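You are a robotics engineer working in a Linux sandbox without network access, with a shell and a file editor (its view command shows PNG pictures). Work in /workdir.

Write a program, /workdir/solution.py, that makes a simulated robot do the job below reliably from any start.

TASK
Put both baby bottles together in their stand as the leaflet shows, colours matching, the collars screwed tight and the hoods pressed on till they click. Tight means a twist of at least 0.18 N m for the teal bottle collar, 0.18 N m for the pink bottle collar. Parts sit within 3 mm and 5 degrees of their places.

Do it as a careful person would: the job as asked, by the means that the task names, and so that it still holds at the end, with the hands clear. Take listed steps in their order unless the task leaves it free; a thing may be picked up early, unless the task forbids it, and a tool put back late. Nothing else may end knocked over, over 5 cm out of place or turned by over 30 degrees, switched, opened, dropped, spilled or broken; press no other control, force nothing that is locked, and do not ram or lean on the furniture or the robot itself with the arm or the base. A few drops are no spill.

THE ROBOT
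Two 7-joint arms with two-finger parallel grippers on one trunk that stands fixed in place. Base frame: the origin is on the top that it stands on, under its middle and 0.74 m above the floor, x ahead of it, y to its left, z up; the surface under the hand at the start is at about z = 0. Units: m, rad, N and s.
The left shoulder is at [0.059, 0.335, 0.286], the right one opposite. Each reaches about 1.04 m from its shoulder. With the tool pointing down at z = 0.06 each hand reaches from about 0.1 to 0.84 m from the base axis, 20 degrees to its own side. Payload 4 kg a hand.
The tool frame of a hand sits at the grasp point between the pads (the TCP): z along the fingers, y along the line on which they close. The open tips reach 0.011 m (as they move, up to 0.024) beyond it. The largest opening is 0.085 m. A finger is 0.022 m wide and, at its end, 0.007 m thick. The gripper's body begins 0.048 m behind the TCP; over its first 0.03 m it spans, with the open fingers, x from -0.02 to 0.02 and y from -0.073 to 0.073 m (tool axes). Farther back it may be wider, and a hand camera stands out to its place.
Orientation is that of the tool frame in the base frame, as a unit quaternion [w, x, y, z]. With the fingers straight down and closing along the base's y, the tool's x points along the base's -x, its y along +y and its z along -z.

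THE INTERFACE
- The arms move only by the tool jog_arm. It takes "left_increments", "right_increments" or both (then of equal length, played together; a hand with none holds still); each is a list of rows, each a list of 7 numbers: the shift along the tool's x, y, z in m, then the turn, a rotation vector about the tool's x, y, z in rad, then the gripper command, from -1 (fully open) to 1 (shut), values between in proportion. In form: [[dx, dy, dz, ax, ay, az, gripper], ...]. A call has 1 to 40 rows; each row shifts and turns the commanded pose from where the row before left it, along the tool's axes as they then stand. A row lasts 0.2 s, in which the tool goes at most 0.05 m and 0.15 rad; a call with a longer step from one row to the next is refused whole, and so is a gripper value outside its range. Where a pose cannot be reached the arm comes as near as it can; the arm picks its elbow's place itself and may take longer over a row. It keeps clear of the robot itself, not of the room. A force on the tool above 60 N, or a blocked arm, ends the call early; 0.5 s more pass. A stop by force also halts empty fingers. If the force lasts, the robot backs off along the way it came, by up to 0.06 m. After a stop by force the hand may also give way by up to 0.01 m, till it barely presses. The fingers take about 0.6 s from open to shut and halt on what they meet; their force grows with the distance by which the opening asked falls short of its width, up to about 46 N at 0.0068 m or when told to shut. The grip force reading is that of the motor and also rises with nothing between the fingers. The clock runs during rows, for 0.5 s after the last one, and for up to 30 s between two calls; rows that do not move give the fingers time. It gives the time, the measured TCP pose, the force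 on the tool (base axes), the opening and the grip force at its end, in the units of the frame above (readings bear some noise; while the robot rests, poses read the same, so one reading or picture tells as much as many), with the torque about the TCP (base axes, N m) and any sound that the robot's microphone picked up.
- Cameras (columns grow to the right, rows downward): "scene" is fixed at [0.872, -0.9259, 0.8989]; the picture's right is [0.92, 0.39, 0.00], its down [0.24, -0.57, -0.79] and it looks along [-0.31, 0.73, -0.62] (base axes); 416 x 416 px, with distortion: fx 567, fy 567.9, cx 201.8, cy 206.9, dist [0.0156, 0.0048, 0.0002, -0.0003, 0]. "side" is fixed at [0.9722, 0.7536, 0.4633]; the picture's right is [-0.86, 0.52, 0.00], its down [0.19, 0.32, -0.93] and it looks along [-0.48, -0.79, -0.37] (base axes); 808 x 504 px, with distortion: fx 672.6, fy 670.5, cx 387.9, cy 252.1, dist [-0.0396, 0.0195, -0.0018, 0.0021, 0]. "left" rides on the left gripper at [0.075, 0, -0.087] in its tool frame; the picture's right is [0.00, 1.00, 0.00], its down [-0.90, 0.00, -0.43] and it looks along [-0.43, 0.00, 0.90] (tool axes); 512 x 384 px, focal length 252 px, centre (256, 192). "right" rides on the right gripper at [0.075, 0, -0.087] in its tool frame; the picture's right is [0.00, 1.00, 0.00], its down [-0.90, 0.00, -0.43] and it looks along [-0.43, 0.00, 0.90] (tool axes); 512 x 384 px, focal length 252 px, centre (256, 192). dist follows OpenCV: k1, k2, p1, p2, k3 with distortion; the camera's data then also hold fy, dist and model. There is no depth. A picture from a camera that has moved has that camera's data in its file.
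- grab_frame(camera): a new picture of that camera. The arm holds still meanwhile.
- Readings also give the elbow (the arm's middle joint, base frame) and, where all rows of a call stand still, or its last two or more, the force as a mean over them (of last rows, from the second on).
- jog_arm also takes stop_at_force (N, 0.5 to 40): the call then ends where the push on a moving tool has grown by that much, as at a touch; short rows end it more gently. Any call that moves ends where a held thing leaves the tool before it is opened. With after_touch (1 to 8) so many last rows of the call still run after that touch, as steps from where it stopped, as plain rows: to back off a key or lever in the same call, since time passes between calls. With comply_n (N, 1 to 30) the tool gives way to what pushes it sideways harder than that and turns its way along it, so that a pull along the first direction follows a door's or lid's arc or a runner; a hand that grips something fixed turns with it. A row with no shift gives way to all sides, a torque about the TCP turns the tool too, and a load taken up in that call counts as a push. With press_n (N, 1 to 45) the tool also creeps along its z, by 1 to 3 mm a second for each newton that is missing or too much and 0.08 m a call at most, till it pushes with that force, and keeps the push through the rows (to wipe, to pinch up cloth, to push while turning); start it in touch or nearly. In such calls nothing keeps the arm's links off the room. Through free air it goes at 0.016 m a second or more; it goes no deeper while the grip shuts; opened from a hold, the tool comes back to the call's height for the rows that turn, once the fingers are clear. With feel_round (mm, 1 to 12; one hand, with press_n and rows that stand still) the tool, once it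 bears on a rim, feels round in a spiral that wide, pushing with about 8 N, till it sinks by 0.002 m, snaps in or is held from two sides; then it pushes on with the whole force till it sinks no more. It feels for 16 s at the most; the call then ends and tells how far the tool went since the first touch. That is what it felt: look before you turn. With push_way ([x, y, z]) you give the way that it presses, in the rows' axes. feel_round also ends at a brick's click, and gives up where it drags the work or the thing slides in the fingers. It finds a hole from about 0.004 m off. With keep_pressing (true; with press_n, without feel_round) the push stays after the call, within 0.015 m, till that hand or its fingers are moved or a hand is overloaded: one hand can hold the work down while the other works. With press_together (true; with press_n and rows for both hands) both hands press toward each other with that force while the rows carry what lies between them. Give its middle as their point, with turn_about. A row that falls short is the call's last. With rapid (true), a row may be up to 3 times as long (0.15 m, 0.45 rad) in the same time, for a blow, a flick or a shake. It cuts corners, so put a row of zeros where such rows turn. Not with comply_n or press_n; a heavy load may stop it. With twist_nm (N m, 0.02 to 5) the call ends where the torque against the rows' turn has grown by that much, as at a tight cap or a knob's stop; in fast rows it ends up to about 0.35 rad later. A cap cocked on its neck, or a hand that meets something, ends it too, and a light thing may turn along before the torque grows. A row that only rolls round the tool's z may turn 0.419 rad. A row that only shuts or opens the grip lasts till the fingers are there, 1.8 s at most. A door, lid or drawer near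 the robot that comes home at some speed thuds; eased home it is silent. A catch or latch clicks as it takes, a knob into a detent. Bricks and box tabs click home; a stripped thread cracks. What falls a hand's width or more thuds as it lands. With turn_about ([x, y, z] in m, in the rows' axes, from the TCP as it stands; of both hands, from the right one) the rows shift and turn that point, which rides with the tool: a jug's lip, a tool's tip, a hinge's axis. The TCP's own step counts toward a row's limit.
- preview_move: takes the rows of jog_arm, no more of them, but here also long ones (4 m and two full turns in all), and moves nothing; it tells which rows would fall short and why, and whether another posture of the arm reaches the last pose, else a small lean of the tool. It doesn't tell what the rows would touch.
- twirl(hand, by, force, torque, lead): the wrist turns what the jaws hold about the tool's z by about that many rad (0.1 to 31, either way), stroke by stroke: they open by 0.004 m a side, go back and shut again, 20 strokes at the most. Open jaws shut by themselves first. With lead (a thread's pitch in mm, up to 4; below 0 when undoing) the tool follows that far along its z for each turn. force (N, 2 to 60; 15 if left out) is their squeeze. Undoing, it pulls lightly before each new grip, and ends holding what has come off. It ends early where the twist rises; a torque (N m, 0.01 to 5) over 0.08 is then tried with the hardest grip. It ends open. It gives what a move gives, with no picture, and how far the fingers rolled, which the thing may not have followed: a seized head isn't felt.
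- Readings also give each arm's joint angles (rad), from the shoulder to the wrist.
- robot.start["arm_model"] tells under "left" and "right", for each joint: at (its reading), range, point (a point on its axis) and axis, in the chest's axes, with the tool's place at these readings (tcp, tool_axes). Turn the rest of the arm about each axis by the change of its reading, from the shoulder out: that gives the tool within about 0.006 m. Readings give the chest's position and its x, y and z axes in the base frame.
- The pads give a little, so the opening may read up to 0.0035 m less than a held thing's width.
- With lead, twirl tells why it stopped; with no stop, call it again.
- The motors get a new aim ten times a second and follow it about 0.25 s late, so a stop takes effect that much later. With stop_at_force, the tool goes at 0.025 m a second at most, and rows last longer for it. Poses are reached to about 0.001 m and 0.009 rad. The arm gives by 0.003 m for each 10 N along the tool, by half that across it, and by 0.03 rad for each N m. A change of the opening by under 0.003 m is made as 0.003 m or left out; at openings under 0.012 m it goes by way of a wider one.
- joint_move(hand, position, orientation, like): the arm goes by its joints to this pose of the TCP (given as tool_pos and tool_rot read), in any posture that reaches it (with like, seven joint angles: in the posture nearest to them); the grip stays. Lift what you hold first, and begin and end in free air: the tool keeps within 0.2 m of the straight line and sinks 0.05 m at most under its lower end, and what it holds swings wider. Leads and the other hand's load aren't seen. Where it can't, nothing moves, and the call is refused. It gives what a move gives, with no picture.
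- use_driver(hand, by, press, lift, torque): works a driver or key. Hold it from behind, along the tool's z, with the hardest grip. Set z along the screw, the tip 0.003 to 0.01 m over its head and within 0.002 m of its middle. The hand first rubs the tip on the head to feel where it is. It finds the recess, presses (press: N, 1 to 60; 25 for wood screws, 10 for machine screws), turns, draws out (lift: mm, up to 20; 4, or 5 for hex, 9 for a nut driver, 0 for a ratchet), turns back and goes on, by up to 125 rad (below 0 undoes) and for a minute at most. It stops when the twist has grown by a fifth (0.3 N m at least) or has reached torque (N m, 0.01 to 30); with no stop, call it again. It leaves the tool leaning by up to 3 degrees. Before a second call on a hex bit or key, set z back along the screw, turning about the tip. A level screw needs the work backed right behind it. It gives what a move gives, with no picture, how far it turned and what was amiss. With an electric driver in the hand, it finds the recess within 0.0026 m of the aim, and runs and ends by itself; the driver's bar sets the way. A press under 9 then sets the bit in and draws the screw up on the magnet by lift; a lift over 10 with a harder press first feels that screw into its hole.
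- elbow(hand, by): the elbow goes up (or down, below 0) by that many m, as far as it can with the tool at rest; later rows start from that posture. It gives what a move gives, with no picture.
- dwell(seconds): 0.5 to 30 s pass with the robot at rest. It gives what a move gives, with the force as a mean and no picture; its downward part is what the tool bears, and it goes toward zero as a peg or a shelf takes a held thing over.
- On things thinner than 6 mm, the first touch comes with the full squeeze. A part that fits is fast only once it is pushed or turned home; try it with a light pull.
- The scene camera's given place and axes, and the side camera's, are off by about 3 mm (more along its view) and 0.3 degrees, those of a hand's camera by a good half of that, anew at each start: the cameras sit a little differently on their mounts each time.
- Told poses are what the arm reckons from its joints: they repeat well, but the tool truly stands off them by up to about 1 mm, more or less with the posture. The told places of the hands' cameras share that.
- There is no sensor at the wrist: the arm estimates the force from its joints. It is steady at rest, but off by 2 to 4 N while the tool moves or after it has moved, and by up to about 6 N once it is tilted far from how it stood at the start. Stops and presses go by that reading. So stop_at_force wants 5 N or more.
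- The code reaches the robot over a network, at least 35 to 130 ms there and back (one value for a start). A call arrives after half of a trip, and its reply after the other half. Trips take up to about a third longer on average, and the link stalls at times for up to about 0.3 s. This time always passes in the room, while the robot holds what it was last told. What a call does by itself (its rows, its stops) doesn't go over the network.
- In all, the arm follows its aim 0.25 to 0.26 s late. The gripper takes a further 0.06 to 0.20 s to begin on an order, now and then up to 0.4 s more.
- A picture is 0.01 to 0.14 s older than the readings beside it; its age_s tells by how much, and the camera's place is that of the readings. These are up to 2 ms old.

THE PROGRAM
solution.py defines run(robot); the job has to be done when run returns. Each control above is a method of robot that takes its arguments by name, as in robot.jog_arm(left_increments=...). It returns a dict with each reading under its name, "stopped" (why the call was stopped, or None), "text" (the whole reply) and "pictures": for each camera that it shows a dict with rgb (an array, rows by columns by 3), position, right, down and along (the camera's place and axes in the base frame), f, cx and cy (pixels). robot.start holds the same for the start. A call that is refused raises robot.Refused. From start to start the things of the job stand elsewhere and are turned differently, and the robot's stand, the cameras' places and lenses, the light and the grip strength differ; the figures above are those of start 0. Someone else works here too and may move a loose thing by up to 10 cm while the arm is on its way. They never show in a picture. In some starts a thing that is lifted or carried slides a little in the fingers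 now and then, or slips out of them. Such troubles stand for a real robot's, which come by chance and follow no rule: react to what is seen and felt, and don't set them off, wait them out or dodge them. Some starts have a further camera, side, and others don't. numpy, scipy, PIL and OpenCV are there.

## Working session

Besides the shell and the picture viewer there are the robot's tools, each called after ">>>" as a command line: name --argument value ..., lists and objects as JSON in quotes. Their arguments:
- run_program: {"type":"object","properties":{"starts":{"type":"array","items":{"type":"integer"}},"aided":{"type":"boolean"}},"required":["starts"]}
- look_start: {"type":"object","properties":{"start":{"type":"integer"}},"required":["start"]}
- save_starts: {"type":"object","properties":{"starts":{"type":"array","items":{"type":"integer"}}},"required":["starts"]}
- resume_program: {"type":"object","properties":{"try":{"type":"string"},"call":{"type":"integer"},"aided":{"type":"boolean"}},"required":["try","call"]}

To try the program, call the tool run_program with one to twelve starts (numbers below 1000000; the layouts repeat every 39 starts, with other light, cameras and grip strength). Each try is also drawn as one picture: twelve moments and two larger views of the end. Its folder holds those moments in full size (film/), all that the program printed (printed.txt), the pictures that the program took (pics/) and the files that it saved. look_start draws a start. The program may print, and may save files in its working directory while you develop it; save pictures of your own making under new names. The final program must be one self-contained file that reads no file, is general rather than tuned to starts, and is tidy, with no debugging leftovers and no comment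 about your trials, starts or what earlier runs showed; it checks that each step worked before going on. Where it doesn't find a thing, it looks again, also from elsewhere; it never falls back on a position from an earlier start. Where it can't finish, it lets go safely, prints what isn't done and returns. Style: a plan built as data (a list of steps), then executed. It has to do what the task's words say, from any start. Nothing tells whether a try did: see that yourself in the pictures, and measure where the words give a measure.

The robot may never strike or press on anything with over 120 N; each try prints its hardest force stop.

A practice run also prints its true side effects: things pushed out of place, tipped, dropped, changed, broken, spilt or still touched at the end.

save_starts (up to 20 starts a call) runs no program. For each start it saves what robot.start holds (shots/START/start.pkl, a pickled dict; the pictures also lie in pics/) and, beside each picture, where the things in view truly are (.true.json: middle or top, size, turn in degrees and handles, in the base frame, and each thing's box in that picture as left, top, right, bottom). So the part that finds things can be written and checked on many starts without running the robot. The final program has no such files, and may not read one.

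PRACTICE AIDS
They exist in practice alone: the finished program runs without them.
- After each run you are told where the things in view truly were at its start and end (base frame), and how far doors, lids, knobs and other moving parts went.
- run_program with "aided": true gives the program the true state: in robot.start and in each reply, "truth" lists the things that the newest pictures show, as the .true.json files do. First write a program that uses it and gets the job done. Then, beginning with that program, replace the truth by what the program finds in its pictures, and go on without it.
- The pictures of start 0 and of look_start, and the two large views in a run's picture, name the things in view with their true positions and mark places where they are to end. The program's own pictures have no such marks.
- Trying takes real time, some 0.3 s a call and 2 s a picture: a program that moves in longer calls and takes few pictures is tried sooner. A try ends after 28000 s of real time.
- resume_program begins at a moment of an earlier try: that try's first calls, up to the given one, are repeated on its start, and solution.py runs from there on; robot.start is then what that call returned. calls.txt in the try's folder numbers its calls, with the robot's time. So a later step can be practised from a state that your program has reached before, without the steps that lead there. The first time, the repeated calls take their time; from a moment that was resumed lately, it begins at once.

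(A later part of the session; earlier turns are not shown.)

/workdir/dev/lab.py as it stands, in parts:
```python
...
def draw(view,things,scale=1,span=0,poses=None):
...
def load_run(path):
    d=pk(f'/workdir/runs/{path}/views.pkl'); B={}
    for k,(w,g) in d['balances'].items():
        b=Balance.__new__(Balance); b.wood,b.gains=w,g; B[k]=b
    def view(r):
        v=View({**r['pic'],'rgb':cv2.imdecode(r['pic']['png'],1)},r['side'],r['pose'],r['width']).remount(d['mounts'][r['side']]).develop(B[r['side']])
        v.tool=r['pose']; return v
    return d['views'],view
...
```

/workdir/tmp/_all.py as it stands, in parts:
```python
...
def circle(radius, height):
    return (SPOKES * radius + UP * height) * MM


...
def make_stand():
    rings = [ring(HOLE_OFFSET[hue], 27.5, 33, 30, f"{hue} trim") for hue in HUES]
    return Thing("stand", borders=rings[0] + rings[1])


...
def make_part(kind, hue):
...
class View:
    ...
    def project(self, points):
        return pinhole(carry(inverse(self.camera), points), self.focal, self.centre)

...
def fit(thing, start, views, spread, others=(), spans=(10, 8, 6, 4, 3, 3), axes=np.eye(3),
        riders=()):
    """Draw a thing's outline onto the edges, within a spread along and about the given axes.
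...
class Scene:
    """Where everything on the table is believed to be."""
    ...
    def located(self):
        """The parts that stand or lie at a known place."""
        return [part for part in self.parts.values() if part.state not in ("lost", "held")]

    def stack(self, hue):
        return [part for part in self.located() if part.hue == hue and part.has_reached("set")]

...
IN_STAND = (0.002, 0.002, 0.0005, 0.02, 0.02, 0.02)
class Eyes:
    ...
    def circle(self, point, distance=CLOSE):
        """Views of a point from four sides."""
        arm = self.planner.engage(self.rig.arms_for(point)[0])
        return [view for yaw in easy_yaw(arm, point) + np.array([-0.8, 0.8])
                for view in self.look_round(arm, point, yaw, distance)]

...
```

```bash
cd /workdir; ls runs | tail -15; cat dev/trace.py; cat dev/lab.py | head -60; grep -n "isn't where" -B12 -A3 runs/039_start5081/log.txt | head -150
```

```text
038_start5064
038_start5065
038_start5066
038_start5067
038_start5068
039_start5069
039_start5071
039_start5072
039_start5073
039_start5075
039_start5079
039_start5081
039_start5084
039_start5098
039_start5107
# ---- development hooks: log to a file, record every view
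import pickle, time, traceback
LOG=open('log.txt','w'); TRUTH={}; RIG=[None]; VIEWS=[]
def log(*a):
    t=RIG[0].reply.get('time_s',0) if RIG[0] else 0
    with np.printoptions(precision=3,suppress=True,linewidth=200): print(f'{t:6.1f} #{CALLS[0]}',*a,file=LOG,flush=True)
CALLS=[0]
class Spy:
    def __init__(s,r): s._r=r; s.start=r.start; s.Refused=r.Refused
    def __getattr__(s,n):
        f=getattr(s._r,n)
        def g(**k):
            r=f(**k); CALLS[0]+=1
            if r.get('truth'): TRUTH['now']=r['truth']
            h=[l for l in r.get('text','').splitlines() if 'heard' in l]
            if h: log('   HEARD',h)
            if r.get('stopped') and 'as much as was asked' not in r['stopped']: log('   STOP',r['stopped'][:200])
            return r
        return g
KEY={'stand':'stand','leaflet':'leaflet','bottle':'%s baby bottle','vent':'vent','nipple':'nipple','collar':'%s bottle collar','hood':'%s bottle hood'}
def true_of(t,pose):
    k=KEY[t.kind]; k=k%t.hue if '%' in k else k
    c=t.middle_at(pose); L=[x for x in TRUTH.get('now',[]) if k in x['name']]
    return min(L,key=lambda x:np.linalg.norm(np.array(x['centre'])-c)) if L else None
def err(t,pose=None):
    pose=t.pose if pose is None else pose
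    x=true_of(t,pose); tilt=np.degrees(angle_between(pose[:3,2],UP))
    if x is None: return f'at {t.middle_at(pose)} tilt {tilt:.0f}'
    e=(t.middle_at(pose)-x['centre'])*1000
    return f"err {e[0]:.1f} {e[1]:.1f} {e[2] if t.solids else 0:.1f} tilt {tilt:.0f}/{x['tilt']}"
def wrap(cls,name,before=None,after=None):
    raw=cls.__dict__[name]; f=getattr(cls,name)
    def g(*a,**k):
        if before: before(*a,**k)
        t0=time.process_time()
        r=f(*a,**k)
        if after: after(r,*a,**k)
        return r
    setattr(cls,name,staticmethod(g) if isinstance(raw,staticmethod) else g)
FITS=[]
_fit=fit
def fit(*a,**k):
    r=_fit(*a,**k); FITS.append(r); del FITS[:-100]; return r
def sups(n): return ' '.join(f'{f.support:.2f}' for f in FITS[-n:])
_init=Rig.__init__
def _rig(s,robot): _init(s,robot); RIG[0]=s
Rig.__init__=_rig
_sb=Setback.__init__
def _setback(s,m): _sb(s,m); log('SETBACK',m,'|',sups(3),[(a.width,float(a.reading('grasp_force'))) for a in RIG[0].arms])
def _setback2(s,m):
    _setback(s,m)
    if 'no way' in m or 'no room' in m:
        sc=W[0].scene; r=RIG[0]
        pickle.dump(dict(msg=m,reply={k:v for k,v in r.reply.items() if k!='pictures'},start={k:v for k,v in r.robot.start.items() if k!='pictures'},
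          arms={a.side:(a.asked,a.girth,a.load and (a.load.kind,a.load.hue),a.seat) for a in r.arms},
          things={t.name:(t.pose,t.state) for t in [sc.stand,sc.leaflet,*sc.parts.values()]},clutter=sc.clutter,holders=list(sc.holders.values()),bumps=sc.bumps),open(f'noway_{CALLS[0]}.pkl','wb'))
Setback.__init__=_setback2
_view=View.__init__
def _v(s,picture,side,tool,width):
    _view(s,picture,side,tool,width); a=[a for a in RIG[0].arms if a.side==side][0]
    ok,jpg=cv2.imencode('.png',picture['rgb'])
    VIEWS.append(dict(call=CALLS[0],side=side,pic={**{k:v for k,v in picture.items() if k!='rgb'},'png':jpg},pose=tool,width=width,truth=TRUTH.get('now'),load=a.load and (a.load.kind,a.load.hue,a.seat,a.girth),other=(RIG[0].other(a).pose,RIG[0].other(a).width),
      things={t.name:(t.pose,t.state) for t in [W[0].scene.stand,W[0].scene.leaflet,*W[0].scene.parts.values()]}))
View.__init__=_v
W=[None]
wrap(Worker,'__init__',after=lambda r,s,robot:W.__setitem__(0,s))
def hold_text(m):
    y,l=yaw_and_lean(m.pose); return f'op {(m.opening-m.hold.girth)*1e3:.0f} {m.arm.side} yaw {np.degrees(y):.0f} lean {np.degrees(np.linalg.norm(l)):.0f} rows {len(m.path)}'
wrap(Eyes,'survey',after=lambda r,s:log('survey',{k:(m*1000).round(1) for k,m in s.mounts.items()},[t.name for t in s.scene.parts.values() if t.pose is None]))
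wrap(Eyes,'confirm',after=lambda r,s,t,v:log('  confirm',t.name,len(v),err(t),sups(2)))
OLD=[None]
wrap(Eyes,'measure_load',before=lambda a,v:(OLD.__setitem__(0,a.seat),FITS.clear()),after=lambda r,a,v:log('  in hand',len(v),err(a.load),'unmoved %.2f best %.2f of %d'%(FITS[2].support,max(f.support for f in FITS[3:]),len(FITS)-3),err(a.load,max(FITS[3:],key=lambda f:f.support).pose),'w',a.width,'gf',a.reading('grasp_force'),*([] if OLD[0] is a.seat else ['SLID',((a.seat-OLD[0])[:3,3]*1000).round(1),'%.0f deg'%np.degrees(angle_between(a.seat[:3,2],OLD[0][:3,2]))])))
Q=[0]
wrap(Arm,'unwind',before=lambda s,p:Q.__setitem__(0,(s.joints,s.pose)),after=lambda r,s,p:log('  square' if np.allclose(p,Q[0][1]) else f'  UNWIND from {Q[0][1][:3,3].round(2)} to {s.pose[:3,3].round(2)}',s.side,Q[0][0].round(1),s.joints.round(1),s.rig.reply['stopped']))
wrap(Worker,'move_neighbour',before=lambda s,p:log('  NEIGHBOUR ASIDE',[o.name for o in s.scene.neighbours(p)]))
wrap(Worker,'hand_over',before=lambda s,a:log('  HANDOVER',a.side))
wrap(Worker,'empty_hands',before=lambda s:[log('  ASIDE',a.side) for a in s.rig.arms if a.load])
wrap(Arm,'feel_round',after=lambda r,s:log('  feel round: foot z %.1f'%(s.load.pose[2,3]*1000),s.reading('force')))
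wrap(Eyes,'track_down',after=lambda r,s,t,v:log('  track',r,len(s.scene.ghosts),'ghosts'))
wrap(Arm,'grip',after=lambda r,s,p,g,force=2:(force>2 or p.state=='held') and log('  grip',r,s.width,s.reading('grasp_force')))
wrap(Eyes,'review',after=lambda r,s,v:r and log('  gone',[p.name for p in r]))
wrap(Worker,'stroke',after=lambda r,a,p:log('  stroke',p,'z %.1f sunk %.1f twist %.2f'%(r[0]*1e3,r[1]*1e3,r[2]),'w',a.width,a.joints.round(1)))
wrap(Eyes,'find',before=lambda s,t,p:log('  find',t.name),after=lambda r,s,t,p:log('  found',t.state,t.middle,err(t)))
wrap(Eyes,'sight_stack',after=lambda r,s,h,v:log('  stack',(r*1000).round(1),sups(1),*[err(p,shifted(p.pose,r)) for p in s.scene.stack(h)[-1:]]))
wrap(Eyes,'is_seated',after=lambda r,s,p,v:log('  seat',r,sups(2),'%.0f'%FITS[-1].points,'fit',err(p,FITS[-1].pose),'off',((p.middle_at(FITS[-1].pose)-p.middle_at(s.scene.place_of(p)))*1000).round(1)))
wrap(Planner,'nudge',after=lambda r,s,p,a:r and log('  NUDGE',r[0].arm.side,r[0].pose[:3,3],r[1][:3,3],np.degrees(yaw_and_lean(r[1])[1])))
wrap(Planner,'grasp',after=lambda r,s,p,a:r and log('  grasp',hold_text(r),'girth',r.hold.girth,'slant',round(np.degrees(angle_between(-r.pose[:3,2],p.pose[:3,2])))))
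wrap(Worker,'lower_onto',before=lambda a,p,y,h:log('  lower',a.side,'slant %.0f'%np.degrees(np.arccos(-a.seat[2,2]))))
wrap(Arm,'feel_towards',after=lambda r,s,g,**k:log('  feel short %.1f'%(r*1000),'F',s.reading('force'),*(['foot z %.1f'%(s.load.pose[2,3]*1000)] if s.load else [])))
def _play(r,s,poses,**k):
    if 'press_n' in k: log('  press',k['press_n'],'z %.1f'%(s.pose[2,3]*1000),'F',s.reading('force'),'T',s.reading('wrist_torque'),'w',s.width,'j7 %.2f'%s.joints[6],r or '')
wrap(Arm,'play',after=_play)
for n in('set_in','screw_tight','press_on'): wrap(Worker,n,before=lambda s,p,n=n:log(n.upper(),p.name,p.state))
_run=run
def run(robot):
    try: _run(Spy(robot))
    except Exception: log(traceback.format_exc()); print(traceback.format_exc()[-600:])
    finally:
        for t in W[0].scene.parts.values(): log('FINAL',t.name,t.state)
        import resource; log('END cpu %.0f mem %.0f'%(time.process_time(),resource.getrusage(0).ru_maxrss/1024))
        e=W[0].eyes
        pickle.dump(dict(views=VIEWS,mounts=e.mounts,balances={k:(b.wood,b.gains) for k,b in e.balances.items()}),open('views.pkl','wb'))
import sys,glob,time; sys.path.insert(0,'/workdir')
from mont import *
import types
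_src='\n\n'.join(open(f).read() for f in sorted(glob.glob('/workdir/src/*.py')))
import os; _t=f'/workdir/tmp/_all{os.getpid()}.txt'; _f=open(_t,'w'); _f.write(_src); _f.close(); os.replace(_t,'/workdir/tmp/_all.py'); sys.path.insert(0,'/workdir/tmp')
from _all import *
np.set_printoptions(precision=3,suppress=True,linewidth=170)
def survey(s):
    d=pk(f'/workdir/data/survey_{s}.pkl')
    V=[View(v['pic'],v['side'],v['pose'],v['width']) for v in d['views']]
    for side in('left','right'):
        g=Balance([v for v in V if v.side==side])
        for v in V:
            if v.side==side: v.develop(g)
    T={}
    for v in d['views']:
        for t in v['truth']: T[(t['name'],round(t['centre'][1],2))]=t
    return V,list(T.values())
def draw(view,things,scale=1,span=0,poses=None):
    im=cv2.resize(np.ascontiguousarray(view.rgb[:,:,::-1]),None,fx=scale,fy=scale,interpolation=cv2.INTER_CUBIC)
    for i,t in enumerate(things):
        pose=t.pose if poses is None else poses[i]
        if pose is None or not in_view(view,t,pose): continue
        for tr in traces(t,pose,view):
            tr=tr.only((sample(view.open,tr.pixels)>.99)&t.shown(pose,tr.points)) if len(tr.points) else tr
            if not len(tr.points): continue
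            for p in tr.pixels: cv2.circle(im,tuple(np.int32((p+.5)*scale)),1 if scale>1 else 0,(0,0,255),-1)
            if span:
                o,c=find_edges(tr,view,span)
                for p,w in zip(tr.pixels+tr.normals*o[:,None],c):
                    if w>.3: cv2.circle(im,tuple(np.int32((p+.5)*scale)),1,(0,255,0),-1)
    return im
def crops(V,t,size=90,scale=3,span=3):
    out=[]
    for v in V:
        c=v.project(t.middle)
        if not in_view(v,t,t.pose): continue
        im=cv2.copyMakeBorder(draw(v,[t],scale,span),*[400*scale]*4,0)
        x,y=np.int32((c+400-size/2)*scale); cr=im[y:y+size*scale,x:x+size*scale]
        if cr.shape[:2]==(size*scale,)*2: out.append(cr)
    return out
def match(T,t,pose):
    c=t.middle_at(pose); hue=t.name.split()[0]
    key={'stand':'stand','leaflet':'leaflet','bottle':hue+' baby bottle','vent':'vent','nipple':'nipple','collar':hue+' bottle collar','hood':hue+' bottle hood'}[t.kind]
    c2=[x for x in T if key in x['name']]
    if not c2: return np.full(3,999.),{'tilt':-1}
    x=min(c2,key=lambda x:np.linalg.norm(np.array(x['centre'])[:2]-c[:2]))
    e=(c-x['centre'])*1000
    if not t.solids: e[2]=np.degrees(wrapped(np.arctan2(pose[1,0],pose[0,0])-np.radians(x['yaw']-90*(t.kind=='leaflet'))))
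    return e,x
def load_run(path):
    d=pk(f'/workdir/runs/{path}/views.pkl'); B={}
    for k,(w,g) in d['balances'].items():
        b=Balance.__new__(Balance); b.wood,b.gains=w,g; B[k]=b
    def view(r):
        v=View({**r['pic'],'rgb':cv2.imdecode(r['pic']['png'],1)},r['side'],r['pose'],r['width']).remount(d['mounts'][r['side']]).develop(B[r['side']])
        v.tool=r['pose']; return v
    return d['views'],view
def all_surveys():
    out={s:None for s in range(39)}
19-  66.6 #53   grasp op 20 left yaw -164 lean 0 rows 3 girth 0.052 slant 0
20-  68.4 #55   confirm pink bottle 3 err 0.1 0.4 -0.1 tilt 0/0 0.75 0.76
21-  72.4 #57   feel short 0.2 F [ 0.7 -1.5  0.6]
22-  82.6 #63   in hand 2 err 0.6 0.3 0.1 tilt 0/0 unmoved 0.69 best 0.71 of 45 err 0.8 -0.2 -0.9 tilt 0/0 w 0.0512 gf 39.9
23-  82.6 #63   confirm stand 2 err -0.5 -1.1 0.0 tilt 0/0 0.71 0.75
24-  82.6 #63   stack [0. 0. 0.] 0.75
25-  90.2 #65   lower left slant 0
26-  94.5 #67   feel short 3.2 F [-0.8 -0.3  4.3] foot z 7.3
27- 100.2 #73   confirm stand 2 err 0.3 -0.2 0.0 tilt 0/0 0.81 0.89
28- 100.2 #73   seat True 0.73 0.73 125 fit err 1.0 1.0 -0.1 tilt 1/0 off [ 0.5 -0.4 -0.2]
29- 100.2 #73 SET_IN teal bottle loose
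30- 103.9 #74   grasp op 20 right yaw -130 lean 0 rows 12 girth 0.052 slant 0
31: 109.0 #78 SETBACK the teal bottle isn't where it was | 0.01 0.01 0.01 [(0.072, 0.0), (0.0851, 0.0)]
32- 113.8 #83 SET_IN teal bottle lost
33- 113.8 #83   find teal bottle
34- 122.8 #91   seat False 0.00 0.00 0 fit err 254.6 135.8 -1.8 tilt 6/0 off [-0.4 -1.4  0. ]
--
127- 418.8 #285   seat False 0.00 0.00 0 fit err 99.0 53.2 -0.0 tilt 0/0 off [0. 0. 0.]
128- 432.4 #293   track True 0 ghosts
129- 432.4 #293   found loose [ 0.159 -0.164  0.012] err -0.8 -1.8 0.4 tilt 111/111
130- 432.4 #293   NEIGHBOUR ASIDE []
131- 432.4 #293 SETBACK there was no room to grip the teal nipple | 0.84 0.81 0.78 [(0.0602, 0.1), (0.0694, 0.2)]
132- 473.9 #300   square right [ 0.   0.2  0.5  1.5 -0.1  1.4  0.1] [-0.5  0.2 -0.2  1.5  0.1  1.4 -0. ] None
133- 473.9 #300 SET_IN teal nipple loose
134- 473.9 #300   grasp op 20 left yaw 176 lean 51 rows 22 girth 0.041 slant 60
135- 487.6 #304   confirm teal nipple 2 err -0.7 -0.6 0.6 tilt 111/111 0.91 0.88
136- 487.6 #304   grasp op 20 left yaw 175 lean 51 rows 20 girth 0.041 slant 60
137- 498.3 #306   confirm teal nipple 3 err -0.6 -0.4 0.9 tilt 111/111 0.86 0.77
138- 502.3 #308   feel short 0.6 F [-0.1 -1.9 -1.2]
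139: 519.1 #315 SETBACK the stand isn't where it was | 0.20 0.20 0.14 [(0.0397, 19.3), (0.0797, 0.0)]
140- 522.8 #319   find stand
141- 531.1 #321   square left [-1.   0.4 -1.   1.5  0.3  1.5 -0.3] [-0.5  0.2 -0.2  1.5  0.1  1.4 -0.1] None
142- 552.7 #337   track True 0 ghosts
143- 552.7 #337   found loose [ 0.518 -0.006 -0.   ] err 0.4 -2.4 0.0 tilt 0/0
144- 552.7 #337 SET_IN teal nipple held
145: 565.0 #342 SETBACK the stand isn't where it was | 0.24 0.24 0.17 [(0.0397, 19.0), (0.0851, 0.1)]
146- 568.7 #346   find stand
147- 595.9 #363   track True 0 ghosts
148- 595.9 #363   found loose [ 0.518 -0.006 -0.   ] err 0.4 -2.5 0.0 tilt 0/0
149- 595.9 #363 SET_IN teal nipple held
150: 608.0 #368 SETBACK the stand isn't where it was | 0.22 0.22 0.14 [(0.0397, 19.2), (0.0851, 0.1)]
151- 611.6 #372   ASIDE left
152- 631.1 #376   feel short 1.7 F [-0.2 -2.7  1.8] foot z 20.6
153- 643.0 #380   square left [ 0.4  0.3  1.1  1.5 -0.3  1.5  0.3] [-0.5  0.2 -0.2  1.5  0.   1.4 -0. ] None
154- 643.0 #380   find stand
155- 664.1 #396   track True 0 ghosts
156- 664.1 #396   found loose [ 0.519 -0.006 -0.   ] err 0.5 -2.4 0.0 tilt 0/0
157- 664.1 #396 SET_IN teal nipple loose
158- 664.1 #396   grasp op 20 left yaw 176 lean 52 rows 22 girth 0.041 slant 60
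159- 676.4 #398   square right [-0.7  0.3 -0.5  1.5  0.1  1.4 -0.1] [-0.5  0.2 -0.2  1.5  0.1  1.4 -0. ] None
160- 682.4 #402   confirm teal nipple 2 err -0.7 -0.6 0.5 tilt 111/111 0.93 0.92
161- 682.4 #402   grasp op 20 left yaw 175 lean 52 rows 20 girth 0.041 slant 60
162- 692.7 #404   confirm teal nipple 3 err -0.5 -0.4 0.9 tilt 111/111 0.89 0.85
163- 696.7 #406   feel short 1.3 F [-0.3 -2.2  0.7]
164: 713.8 #413 SETBACK the stand isn't where it was | 0.23 0.23 0.17 [(0.04, 23.1), (0.0851, 0.0)]
165- 717.3 #417   find stand
166- 725.7 #419   square left [-1.   0.4 -1.   1.5  0.3  1.5 -0.3] [-0.5  0.2 -0.2  1.5  0.1  1.4 -0. ] None
167- 747.3 #435   track True 0 ghosts
168- 747.3 #435   found loose [ 0.518 -0.007 -0.   ] err 0.4 -2.5 0.0 tilt 0/0
169- 747.3 #435 SET_IN teal nipple held
170- 750.6 #439   confirm stand 2 err 0.5 -2.5 0.0 tilt 0/0 0.97 0.97
171- 750.6 #439   seat True 0.93 0.93 130 fit err 0.1 -1.8 -1.1 tilt 1/0 off [ 0.8 -0.5 -0.6]
172: 763.0 #444 SETBACK the stand isn't where it was | 0.23 0.23 0.17 [(0.04, 23.0), (0.0851, 0.1)]
173- 766.6 #448   find stand
174- 793.7 #465   track True 0 ghosts
175- 793.7 #465   found loose [ 0.519 -0.006 -0.   ] err 0.5 -2.5 0.0 tilt 0/0
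176- 793.7 #465 SET_IN teal nipple held
177: 805.9 #470 SETBACK the stand isn't where it was | 0.22 0.22 0.16 [(0.04, 22.8), (0.0851, 0.0)]
178- 809.5 #474   ASIDE left
179- 829.9 #478   feel short 1.8 F [-0.5 -2.1  0.2] foot z 22.0
180- 842.0 #482   square left [ 0.4  0.3  1.1  1.5 -0.3  1.5  0.3] [-0.5  0.2 -0.2  1.5  0.1  1.4 -0. ] None
```

```bash
cd /workdir; cat > tmp/v5081.py <<'EOF'
from dev.lab import *
V,view=load_run('039_start5081')
sel=[r for r in V if 309<=r['call']<=316]
ims=[]
for r in sel:
    v=view(r); st=make_stand(); st.pose=r['things']['stand'][0]
    print(r['call'],r['side'],r['pose'][:3,3],r['load'] and r['load'][:2])
    ims.append(draw(v,[st],1,4))
cv2.imwrite('tmp/o.png',np.hstack(ims))
EOF
python3 -m tmp.v5081; sed -n 180,260p runs/039_start5081/log.txt | cut -c1-200
```

```text
314 right [ 0.562 -0.039  0.286] None
315 left [0.519 0.13  0.177] ('nipple', 'teal')
 842.0 #482   square left [ 0.4  0.3  1.1  1.5 -0.3  1.5  0.3] [-0.5  0.2 -0.2  1.5  0.1  1.4 -0. ] None
 842.0 #482   find stand
 863.2 #498   track True 0 ghosts
 863.2 #498   found loose [ 0.518 -0.007 -0.   ] err 0.5 -2.5 0.0 tilt 0/0
 863.2 #498 SET_IN teal nipple loose
 863.2 #498   grasp op 20 left yaw 177 lean 51 rows 22 girth 0.041 slant 60
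 871.8 #500   square right [-0.7  0.3 -0.5  1.5  0.1  1.4 -0.1] [-0.5  0.2 -0.2  1.5  0.   1.4 -0. ] None
 877.7 #504   confirm teal nipple 2 err -0.6 -0.3 0.7 tilt 111/111 0.94 0.93
 877.7 #504   grasp op 20 left yaw 178 lean 22 rows 16 girth 0.041 slant 90
 884.5 #506   confirm teal nipple 3 err -0.5 -0.2 0.8 tilt 111/111 0.92 0.92
 888.6 #508   feel short 0.8 F [ 1.6 -1.4 -0.7]
 891.5 #510   HANDOVER left
 916.6 #517   feel short 1.2 F [-0.4  0.4 -0.8]
 917.6 #518   grip True 0.0294 11.5
 927.9 #522   square left [-1.1  0.5 -1.3  1.5  0.5  1.5 -0.5] [-0.5  0.2 -0.2  1.5  0.1  1.4 -0. ] None
 934.5 #526   confirm stand 2 err 1.1 -2.5 0.0 tilt 0/0 0.79 0.81
 934.5 #526   stack [ 0.8 -0.4 -0. ] 0.78 err 0.6 -1.3 -0.5 tilt 0/0
 940.6 #528   lower right slant 0
 944.3 #530   feel short 2.3 F [ 0.6 -0.8  3.5] foot z 106.2
 949.8 #536   confirm stand 2 err 0.6 -2.7 0.0 tilt 0/0 0.96 0.95
 949.8 #536   seat True 0.84 0.84 109 fit err 0.3 -2.0 -0.2 tilt 1/0 off [ 0.7 -0.5 -0.2]
 949.8 #536 SET_IN pink collar loose
 954.5 #538   UNWIND from [ 0.47 -0.14  0.42] to [ 0.44 -0.46  0.39] right [ 0.1  0.4 -0.5  1.1  0.2  1.7 -0.1] [-0.5  0.2 -0.2  1.3  0.   1.6 -0. ] None
 954.5 #538   grasp op 20 left yaw -150 lean 0 rows 11 girth 0.055 slant 0
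 959.0 #542   confirm pink collar 2 err -0.6 0.7 -0.7 tilt 0/0 0.32 0.68
 959.0 #542   grasp op 20 left yaw -150 lean 0 rows 3 girth 0.055 slant 0
 961.6 #544   confirm pink collar 3 err -0.6 0.9 -0.7 tilt 0/0 0.82 0.91
 965.4 #546   feel short 0.6 F [2.4 0.3 0.1]
 975.7 #552   in hand 2 err -0.4 0.9 0.4 tilt 0/0 unmoved 0.67 best 0.63 of 18 err 0.1 0.0 0.2 tilt 3/0 w 0.0531 gf 40.2
 975.7 #552   confirm stand 2 err 0.5 -0.3 0.0 tilt 0/0 0.92 0.94
 975.7 #552   stack [-1.5 -2.9 -0. ] 0.77 err 0.2 -0.5 -0.0 tilt 0/0
 982.0 #554   lower left slant 0
 987.6 #556   feel short 10.2 F [2.  0.7 0.3] foot z 107.2
 987.6 #557    STOP stopped in row 10 (left hand): it sank and bears again, or is held from two sides; the commanded pose is now the measured one
 990.8 #557   press 10 z 125.1 F [2.2 0.3 0.6] T [-0.05  0.31 -0.08] w 0.0531 j7 -0.25 stopped in row 10 (left hand): it sank and bears again, or is held from two sides; the commanded pose is now the 
 990.8 #557   feel round: foot z 100.1 [2.2 0.3 0.6]
 996.2 #563   confirm stand 2 err -0.9 -0.3 0.0 tilt 0/0 0.97 0.97
 996.2 #563   seat True 0.78 0.81 133 fit err 0.3 1.3 0.8 tilt 12/0 off [ 1.  -0.   0.3]
 996.2 #563 SCREW_TIGHT pink collar seated
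1003.5 #568   confirm stand 2 err -0.4 -2.4 0.0 tilt 0/0 0.97 0.95
1003.5 #568   stack [ 0.1 -0.5 -0. ] 0.59 err -0.2 -1.2 0.5 tilt 0/0
1011.0 #572   feel short 0.8 F [-0.6 -0.3  0.5]
1014.7 #574   press 32 z 134.5 F [-4.4 -3.6 31.3] T [-0.01  0.18  0.04] w 0.0477 j7 0.87 
1017.3 #575   press 32 z 133.6 F [-4. -3. 33.] T [ 0.05  0.3  -0.16] w 0.0477 j7 -0.05 
1019.8 #576   press 32 z 132.9 F [-4.9 -1.2 32. ] T [-0.3   0.17  0.04] w 0.0477 j7 -0.96 
1022.4 #577   press 32 z 132.2 F [-2.8  0.5 31.3] T [-0.18  0.5  -0.13] w 0.0477 j7 -1.86 
1025.8 #581   stroke 32 z 133.2 sunk 2.3 twist -0.09 w 0.0755 [ 0.7  0.6  0.2  1.6 -0.1  1.  -1.9]
1034.3 #585   feel short 0.6 F [0.1 0.1 0.5]
1038.5 #587   press 32 z 132.0 F [-4.2 -4.9 29.6] T [ 0.12  0.16 -0.01] w 0.0464 j7 0.67 
1041.1 #588   press 32 z 131.3 F [-4.7 -1.5 30.2] T [-0.31  0.02 -0.02] w 0.0464 j7 -0.24 
1043.6 #589   press 32 z 130.4 F [-4.3 -1.3 31.1] T [-0.33  0.13 -0.09] w 0.0464 j7 -1.16 
1046.2 #590   press 32 z 129.7 F [-2.4  0.3 31.5] T [-0.06  0.26 -0.06] w 0.0464 j7 -2.06 
1049.2 #593   stroke 32 z 130.7 sunk 2.3 twist 0.09 w 0.0755 [ 0.9  0.6  0.4  1.6 -0.3  0.9 -2.1]
1058.2 #597   feel short 0.7 F [1.2 0.3 0.6]
1062.6 #599   press 32 z 129.5 F [-6.1 -3.9 30.3] T [-0.04  0.52  0.12] w 0.0467 j7 0.65 
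1065.1 #600   press 32 z 129.2 F [-7.6 -1.  31.6] T [-0.33  0.01  0.41] w 0.0464 j7 -0.26 
1067.7 #601   press 32 z 129.1 F [-3.9 -1.1 30.3] T [-0.28  0.19  0.35] w 0.0464 j7 -1.18 
1070.2 #602   press 32 z 129.3 F [-1.3  0.  30.8] T [-0.07  0.32  0.43] w 0.0464 j7 -2.09 
1073.1 #605   stroke 32 z 130.3 sunk 0.2 twist 0.57 w 0.0755 [ 0.9  0.7  0.5  1.6 -0.4  1.  -2.1]
1075.2 #607 SET_IN teal collar loose
1075.2 #607   grasp op 20 right yaw 88 lean 0 rows 5 girth 0.055 slant 0
1078.8 #611   confirm teal collar 2 err -0.1 -2.3 -0.7 tilt 0/0 0.89 0.95
1078.8 #611   grasp op 20 right yaw 88 lean 0 rows 3 girth 0.055 slant 0
1080.7 #613   confirm teal collar 3 err -0.1 -2.4 -0.8 tilt 0/0 0.91 0.95
1084.7 #615   feel short 1.1 F [-0.5 -0.4  0.2]
1087.5 #617   DROP teal collar slow at [ 0.454 -0.043  0.196] v [0.032 0.087 0.004]
1092.7 #619   grip False 0.0352 0.2
1092.7 #619 SETBACK the teal collar slipped out of the fingers | 0.91 0.91 0.95 [(0.0752, 0.1), (0.0352, 0.2)]
1098.0 #624 SET_IN teal collar lost
1098.0 #624   find teal collar
1106.6 #632   seat False 0.01 0.01 1 fit err 110.3 50.4 -11.9 tilt 12/13 off [5.9 2.5 1.6]
1106.6 #632   track False 0 ghosts
1126.1 #647   track False 0 ghosts
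1155.2 #662   track False 0 ghosts
1155.2 #662 SETBACK the teal collar is nowhere to be seen | 0.07 0.06 0.07 [(0.0851, 0.1), (0.0602, 0.0)]
1184.5 #668 SET_IN teal collar lost
1184.5 #668   find teal collar
1194.1 #676   seat False 0.01 0.05 5 fit err 102.2 52.9 -13.8 tilt 2/13 off [-2.1  5.  -0.3]
1194.1 #676   track False 0 ghosts
1213.6 #691   track False 0 ghosts
1242.3 #706   track False 0 ghosts
```

View /workdir/tmp/o.png

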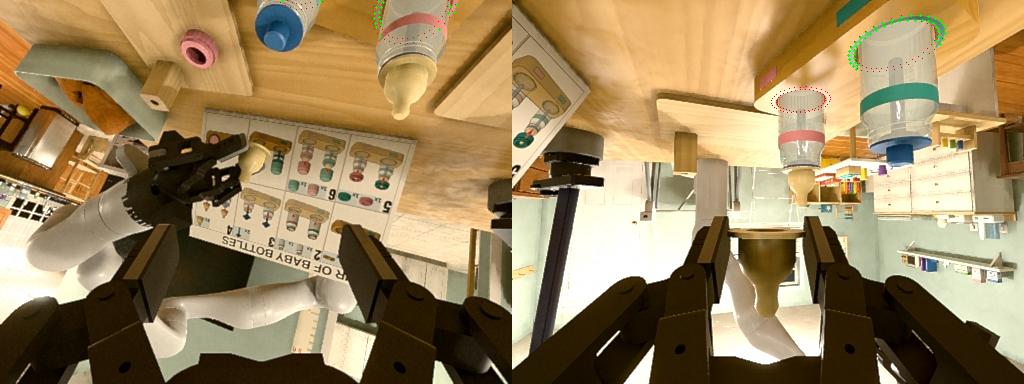

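```bash
cd /workdir; cat > tmp/v5081b.py <<'EOF'
from dev.lab import *
V,view=load_run('039_start5081')
def scene_of(r):
    sc=Scene()
    for t in [sc.stand,sc.leaflet,*sc.parts.values()]: t.pose,t.state=r['things'][t.name]
    return sc
for c in (315,342,413):
    sel=[r for r in V if c-1<=r['call']<=c]; vs=[view(r) for r in sel]; sc=scene_of(sel[-1]); st=sc.stack('teal')
    f=fit(st[0],st[0].pose,vs,IN_STAND,sc.located(),riders=st[1:])
    print(c,[p.name for p in st],f.support,f.points,(f.pose-st[0].pose)[:3,3]*1000)
EOF
python3 -m tmp.v5081b; cat dev/finds.py; grep -n "NUDGE" -B6 -A8 runs/039_start5072/log.txt | cut -c1-180; python3 - <<'EOF'
import json,glob
for f in sorted(glob.glob('/workdir/shots/2/pics/*scene*.true.json'))[:1] or sorted(glob.glob('/workdir/shots/2/*scene*.true.json'))[:1]:
    d=json.load(open(f))
    for t in (d if isinstance(d,list) else d.get('things',d)): print(t)
EOF
```

```text
315 ['teal bottle', 'teal vent'] 0.717213497125721 120.49186751712114 [ 0.486 -3.585 -0.556]
342 ['teal bottle', 'teal vent'] 0.7186546070761112 123.60859241709113 [ 0.472 -1.811 -0.49 ]
413 ['teal bottle', 'teal vent'] 0.7342340358582562 124.0855520600453 [ 0.282 -2.073 -0.481]
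"""replay of searches for fallen parts"""
from dev.lab import *
import re
def cases(pattern='02[4-9]* 0[3-9]*'):
    for p in sorted(sum([glob.glob(f'/workdir/runs/{q}/log.txt') for q in pattern.split()],[])):
        run=p.split('/')[-2]; L=[(int(m[1]),m[2],m[3]) for m in re.finditer(r'#(\d+)   find (\w+) (\w+)',open(p).read())]
        if not L: continue
        R,view=load_run(run); seen=[]
        for call,hue,kind in L:
            G=[r for r in R if r['call']>call][:4]; T=[]
            for r in G: T+=[t for t in r['truth'] or [] if t not in T]
            things=G[0]['things']; t=make_part(kind,hue); last=things[t.name][0]
            key={'bottle':hue+' baby bottle','vent':'vent','nipple':'nipple','collar':hue+' bottle collar','hood':hue+' bottle hood'}[kind]
            known=[make_part(kind,h).middle_at(things[f'{h} {kind}'][0]) for h in HUES if h!=hue and things[f'{h} {kind}'][1]!='lost']
            X=[x for x in T if key in x['name'] and all(np.linalg.norm(k-x['centre'])>.02 for k in known)]
            if not X: continue
            x=X[-1]
            if any(k==t.name and np.linalg.norm(np.subtract(c,x['centre']))<.006 for k,c in seen): continue
            seen.append((t.name,x['centre']))
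            yield dict(tag=f'{run[:3]}.{run[9:]}#{call}',kind=kind,hue=hue,true=x,last=last,things=things,rec=G,view=view)
def scene_of(c):
    s=Scene()
    for t in [s.stand,s.leaflet,*s.parts.values()]:
        t.pose,t.state=c['things'][t.name]
    for t in s.parts.values():
        if t.kind=='vent' and t.state=='loose': s.put(t,t.pose)
    return s,s.parts[c['kind'],c['hue']],[c['view'](r) for r in c['rec']]
def tilt(p): return np.degrees(np.arccos(np.clip(p[2,2],-1,1)))
def crop(v,t,px=220,ext=.045,span=3,plain=False):
    c=v.project(t.middle); d=np.linalg.norm(t.middle-v.camera[:3,3]); h=int(max(ext,t.height*.7)*252/d); s=3
    im=cv2.copyMakeBorder(draw(v,[] if plain else [t],s,span),*[400*s]*4,0); x,y=np.int32(np.clip(c,-300,800)+400-h)*s
    return cv2.resize(im[y:y+2*h*s,x:x+2*h*s],(px,px),interpolation=cv2.INTER_AREA)
123- 377.1 #249 SETBACK the teal nipple slipped out of the fingers | 0.82 0.82 0.86 [(0.0521, 0.0), (0.0176, 0.0)]
124- 382.5 #254 SET_IN teal nipple lost
125- 382.5 #254   find teal nipple
126- 391.8 #262   seat False 0.01 0.00 0 fit err -112.3 -2.4 -0.0 tilt 0/0 off [-0.3 -0.8 -0.1]
127- 403.5 #270   track True 0 ghosts
128- 403.5 #270   found loose [ 0.531 -0.357  0.022] err 1.8 -0.3 0.8 tilt 110/111
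129: 403.5 #270   NUDGE right [ 0.545 -0.395  0.039] [ 0.527 -0.288  0.039] [-8.594 14.886  0.   ]
130- 412.1 #272   feel short 1.0 F [-1.2 -0.2  1.3]
131- 417.8 #274   feel short 35.7 F [0.1 0.5 1. ]
132- 419.2 #275 SETBACK there was no room to grip the teal nipple | 0.76 0.29 0.30 [(0.0619, 0.1), (0.0, 28.8)]
133- 427.3 #281 SET_IN teal nipple lost
134- 427.3 #281   find teal nipple
135- 436.5 #289   seat False 0.02 0.03 1 fit err -111.1 -7.0 -0.6 tilt 6/0 off [ 0.9 -5.4 -0.6]
136- 436.5 #289   gone ['teal collar', 'teal hood']
137- 449.8 #297   track True 0 ghosts
{'name': 'bottle stand', 'centre': [0.479, -0.068, 0.015], 'size': [0.2, 0.088, 0.03], 'yaw': 1.0, 'tilt': 0, 'foot_top_z': [0.0, 0.03], 'box': [131, 200, 210, 252]}
{'name': 'teal baby bottle', 'centre': [0.497, -0.231, 0.058], 'size': [0.052, 0.052, 0.098], 'yaw': -107.0, 'tilt': 0, 'foot_top_z': [0.009, 0.107], 'box': [116, 228, 144, 275]}
{'name': 'bottle vent', 'centre': [0.468, -0.359, 0.063], 'size': [0.041, 0.041, 0.081], 'yaw': 102.0, 'tilt': 0, 'foot_top_z': [0.022, 0.103], 'box': [61, 263, 83, 280]}
{'name': 'bottle nipple', 'centre': [0.603, -0.378, 0.03], 'size': [0.041, 0.041, 0.042], 'yaw': -33.0, 'tilt': 0, 'foot_top_z': [0.009, 0.051], 'box': [110, 321, 133, 347]}
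{'name': 'pink baby bottle', 'centre': [0.398, 0.121, 0.058], 'size': [0.052, 0.052, 0.098], 'yaw': -39.0, 'tilt': 0, 'foot_top_z': [0.009, 0.107], 'box': [178, 150, 196, 187]}
{'name': 'bottle vent', 'centre': [0.444, 0.26, 0.063], 'size': [0.041, 0.041, 0.081], 'yaw': 88.0, 'tilt': 0, 'foot_top_z': [0.022, 0.103], 'box': [219, 139, 233, 148]}
{'name': 'bottle nipple', 'centre': [0.593, 0.26, 0.03], 'size': [0.041, 0.041, 0.042], 'yaw': -36.0, 'tilt': 0, 'foot_top_z': [0.009, 0.051], 'box': [261, 169, 275, 185]}
{'name': 'teal bottle collar', 'centre': [0.604, -0.193, 0.02], 'size': [0.055, 0.055, 0.021], 'yaw': -109.0, 'tilt': 0, 'foot_top_z': [0.009, 0.03], 'box': [168, 262, 194, 286]}
{'name': 'teal bottle hood', 'centre': [0.613, -0.282, 0.034], 'size': [0.055, 0.055, 0.05], 'yaw': 18.0, 'tilt': 0, 'foot_top_z': [0.009, 0.059], 'box': [143, 281, 172, 316]}
{'name': 'pink bottle collar', 'centre': [0.551, 0.137, 0.02], 'size': [0.055, 0.055, 0.021], 'yaw': 23.0, 'tilt': 0, 'foot_top_z': [0.009, 0.03], 'box': [226, 186, 246, 202]}
{'name': 'pink bottle hood', 'centre': [0.665, 0.164, 0.032], 'size': [0.055, 0.055, 0.05], 'yaw': 14.0, 'tilt': 19, 'foot_top_z': [-0.002, 0.067], 'box': [265, 187, 289, 212]}
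{'name': 'left bottle parts board', 'centre': [0.541, -0.293, 0.041], 'size': [0.2, 0.26, 0.082], 'yaw': 102.0, 'tilt': 0, 'foot_top_z': [0.0, 0.082], 'box': [47, 248, 203, 356]}
{'name': 'right bottle parts board', 'centre': [0.527, 0.206, 0.041], 'size': [0.2, 0.26, 0.082], 'yaw': 88.0, 'tilt': 0, 'foot_top_z': [0.0, 0.082], 'box': [186, 145, 294, 217]}
{'name': 'baby bottle leaflet', 'centre': [0.209, -0.023, 0.133], 'size': [0.42, 0.193, 0.265], 'yaw': 78.0, 'tilt': 0, 'foot_top_z': [0.0, 0.265], 'box': [-1, 76, 182, 235]}
```

```bash
cd /workdir; cat > tmp/v5072.py <<'EOF'
from dev.lab import *
V,view=load_run('039_start5072')
sel=[r for r in V if 263<=r['call']<=290]
ims=[]
for r in sel[:4]+sel[4:8][:2]:
    v=view(r); n=make_part('nipple','teal'); n.pose=r['things']['teal nipple'][0]
    print(r['call'],r['side'],r['pose'][:3,3],[ (t['centre'],t['yaw']) for t in r['truth'] if 'left bottle parts' in t['name'] or 'nipple' in t['name']])
    im=draw(v,[n],1,0)
    for p,c in (((0.545,-0.395,0.039),(0,255,0)),((0.527,-0.288,0.039),(255,0,0))):
        cv2.circle(im,tuple(np.int32(v.project(np.array(p)))),4,c,-1)
    ims.append(im)
print({k:v[0][:3,3] for k,v in V[12]['things'].items() if 'vent' in k})
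cv2.imwrite('tmp/o.png',np.vstack([np.hstack(ims[:3]),np.hstack(ims[3:6])]))
EOF
python3 -m tmp.v5072; grep -n "" runs/039_start5072/calls.txt | sed -n 271,277p | cut -c1-250
```

```text
264 right [ 0.572 -0.265  0.152] [([0.529, -0.357, 0.021], 7.0), ([0.536, -0.069, 0.128], -66.0), ([0.542, -0.293, 0.041], 102.0)]
266 right [ 0.433 -0.386  0.154] [([0.529, -0.357, 0.021], 7.0), ([0.536, -0.069, 0.128], -66.0), ([0.542, -0.293, 0.041], 102.0)]
268 right [ 0.437 -0.32   0.154] [([0.529, -0.357, 0.021], 7.0), ([0.536, -0.069, 0.128], -66.0), ([0.542, -0.293, 0.041], 102.0)]
270 right [ 0.562 -0.453  0.153] [([0.529, -0.357, 0.021], 7.0), ([0.536, -0.069, 0.128], -66.0), ([0.542, -0.293, 0.041], 102.0)]
283 right [ 0.421 -0.313  0.219] [([0.519, -0.305, 0.021], 5.0), ([0.536, -0.069, 0.128], -66.0), ([0.543, -0.255, 0.041], 94.0)]
285 right [ 0.541 -0.145  0.221] [([0.519, -0.305, 0.021], 5.0), ([0.536, -0.069, 0.128], -66.0), ([0.543, -0.255, 0.041], 94.0)]
{'pink vent': array([0.444, 0.259, 0.022]), 'teal vent': array([ 0.47 , -0.359,  0.022])}
271:271 408.6 s jog_arm
272:272 412.1 s jog_arm
273:273 414.3 s jog_arm
274:274 417.8 s jog_arm
275:275 419.2 s jog_arm
276:276 420.0 s jog_arm
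277:277 421.0 s jog_arm
```

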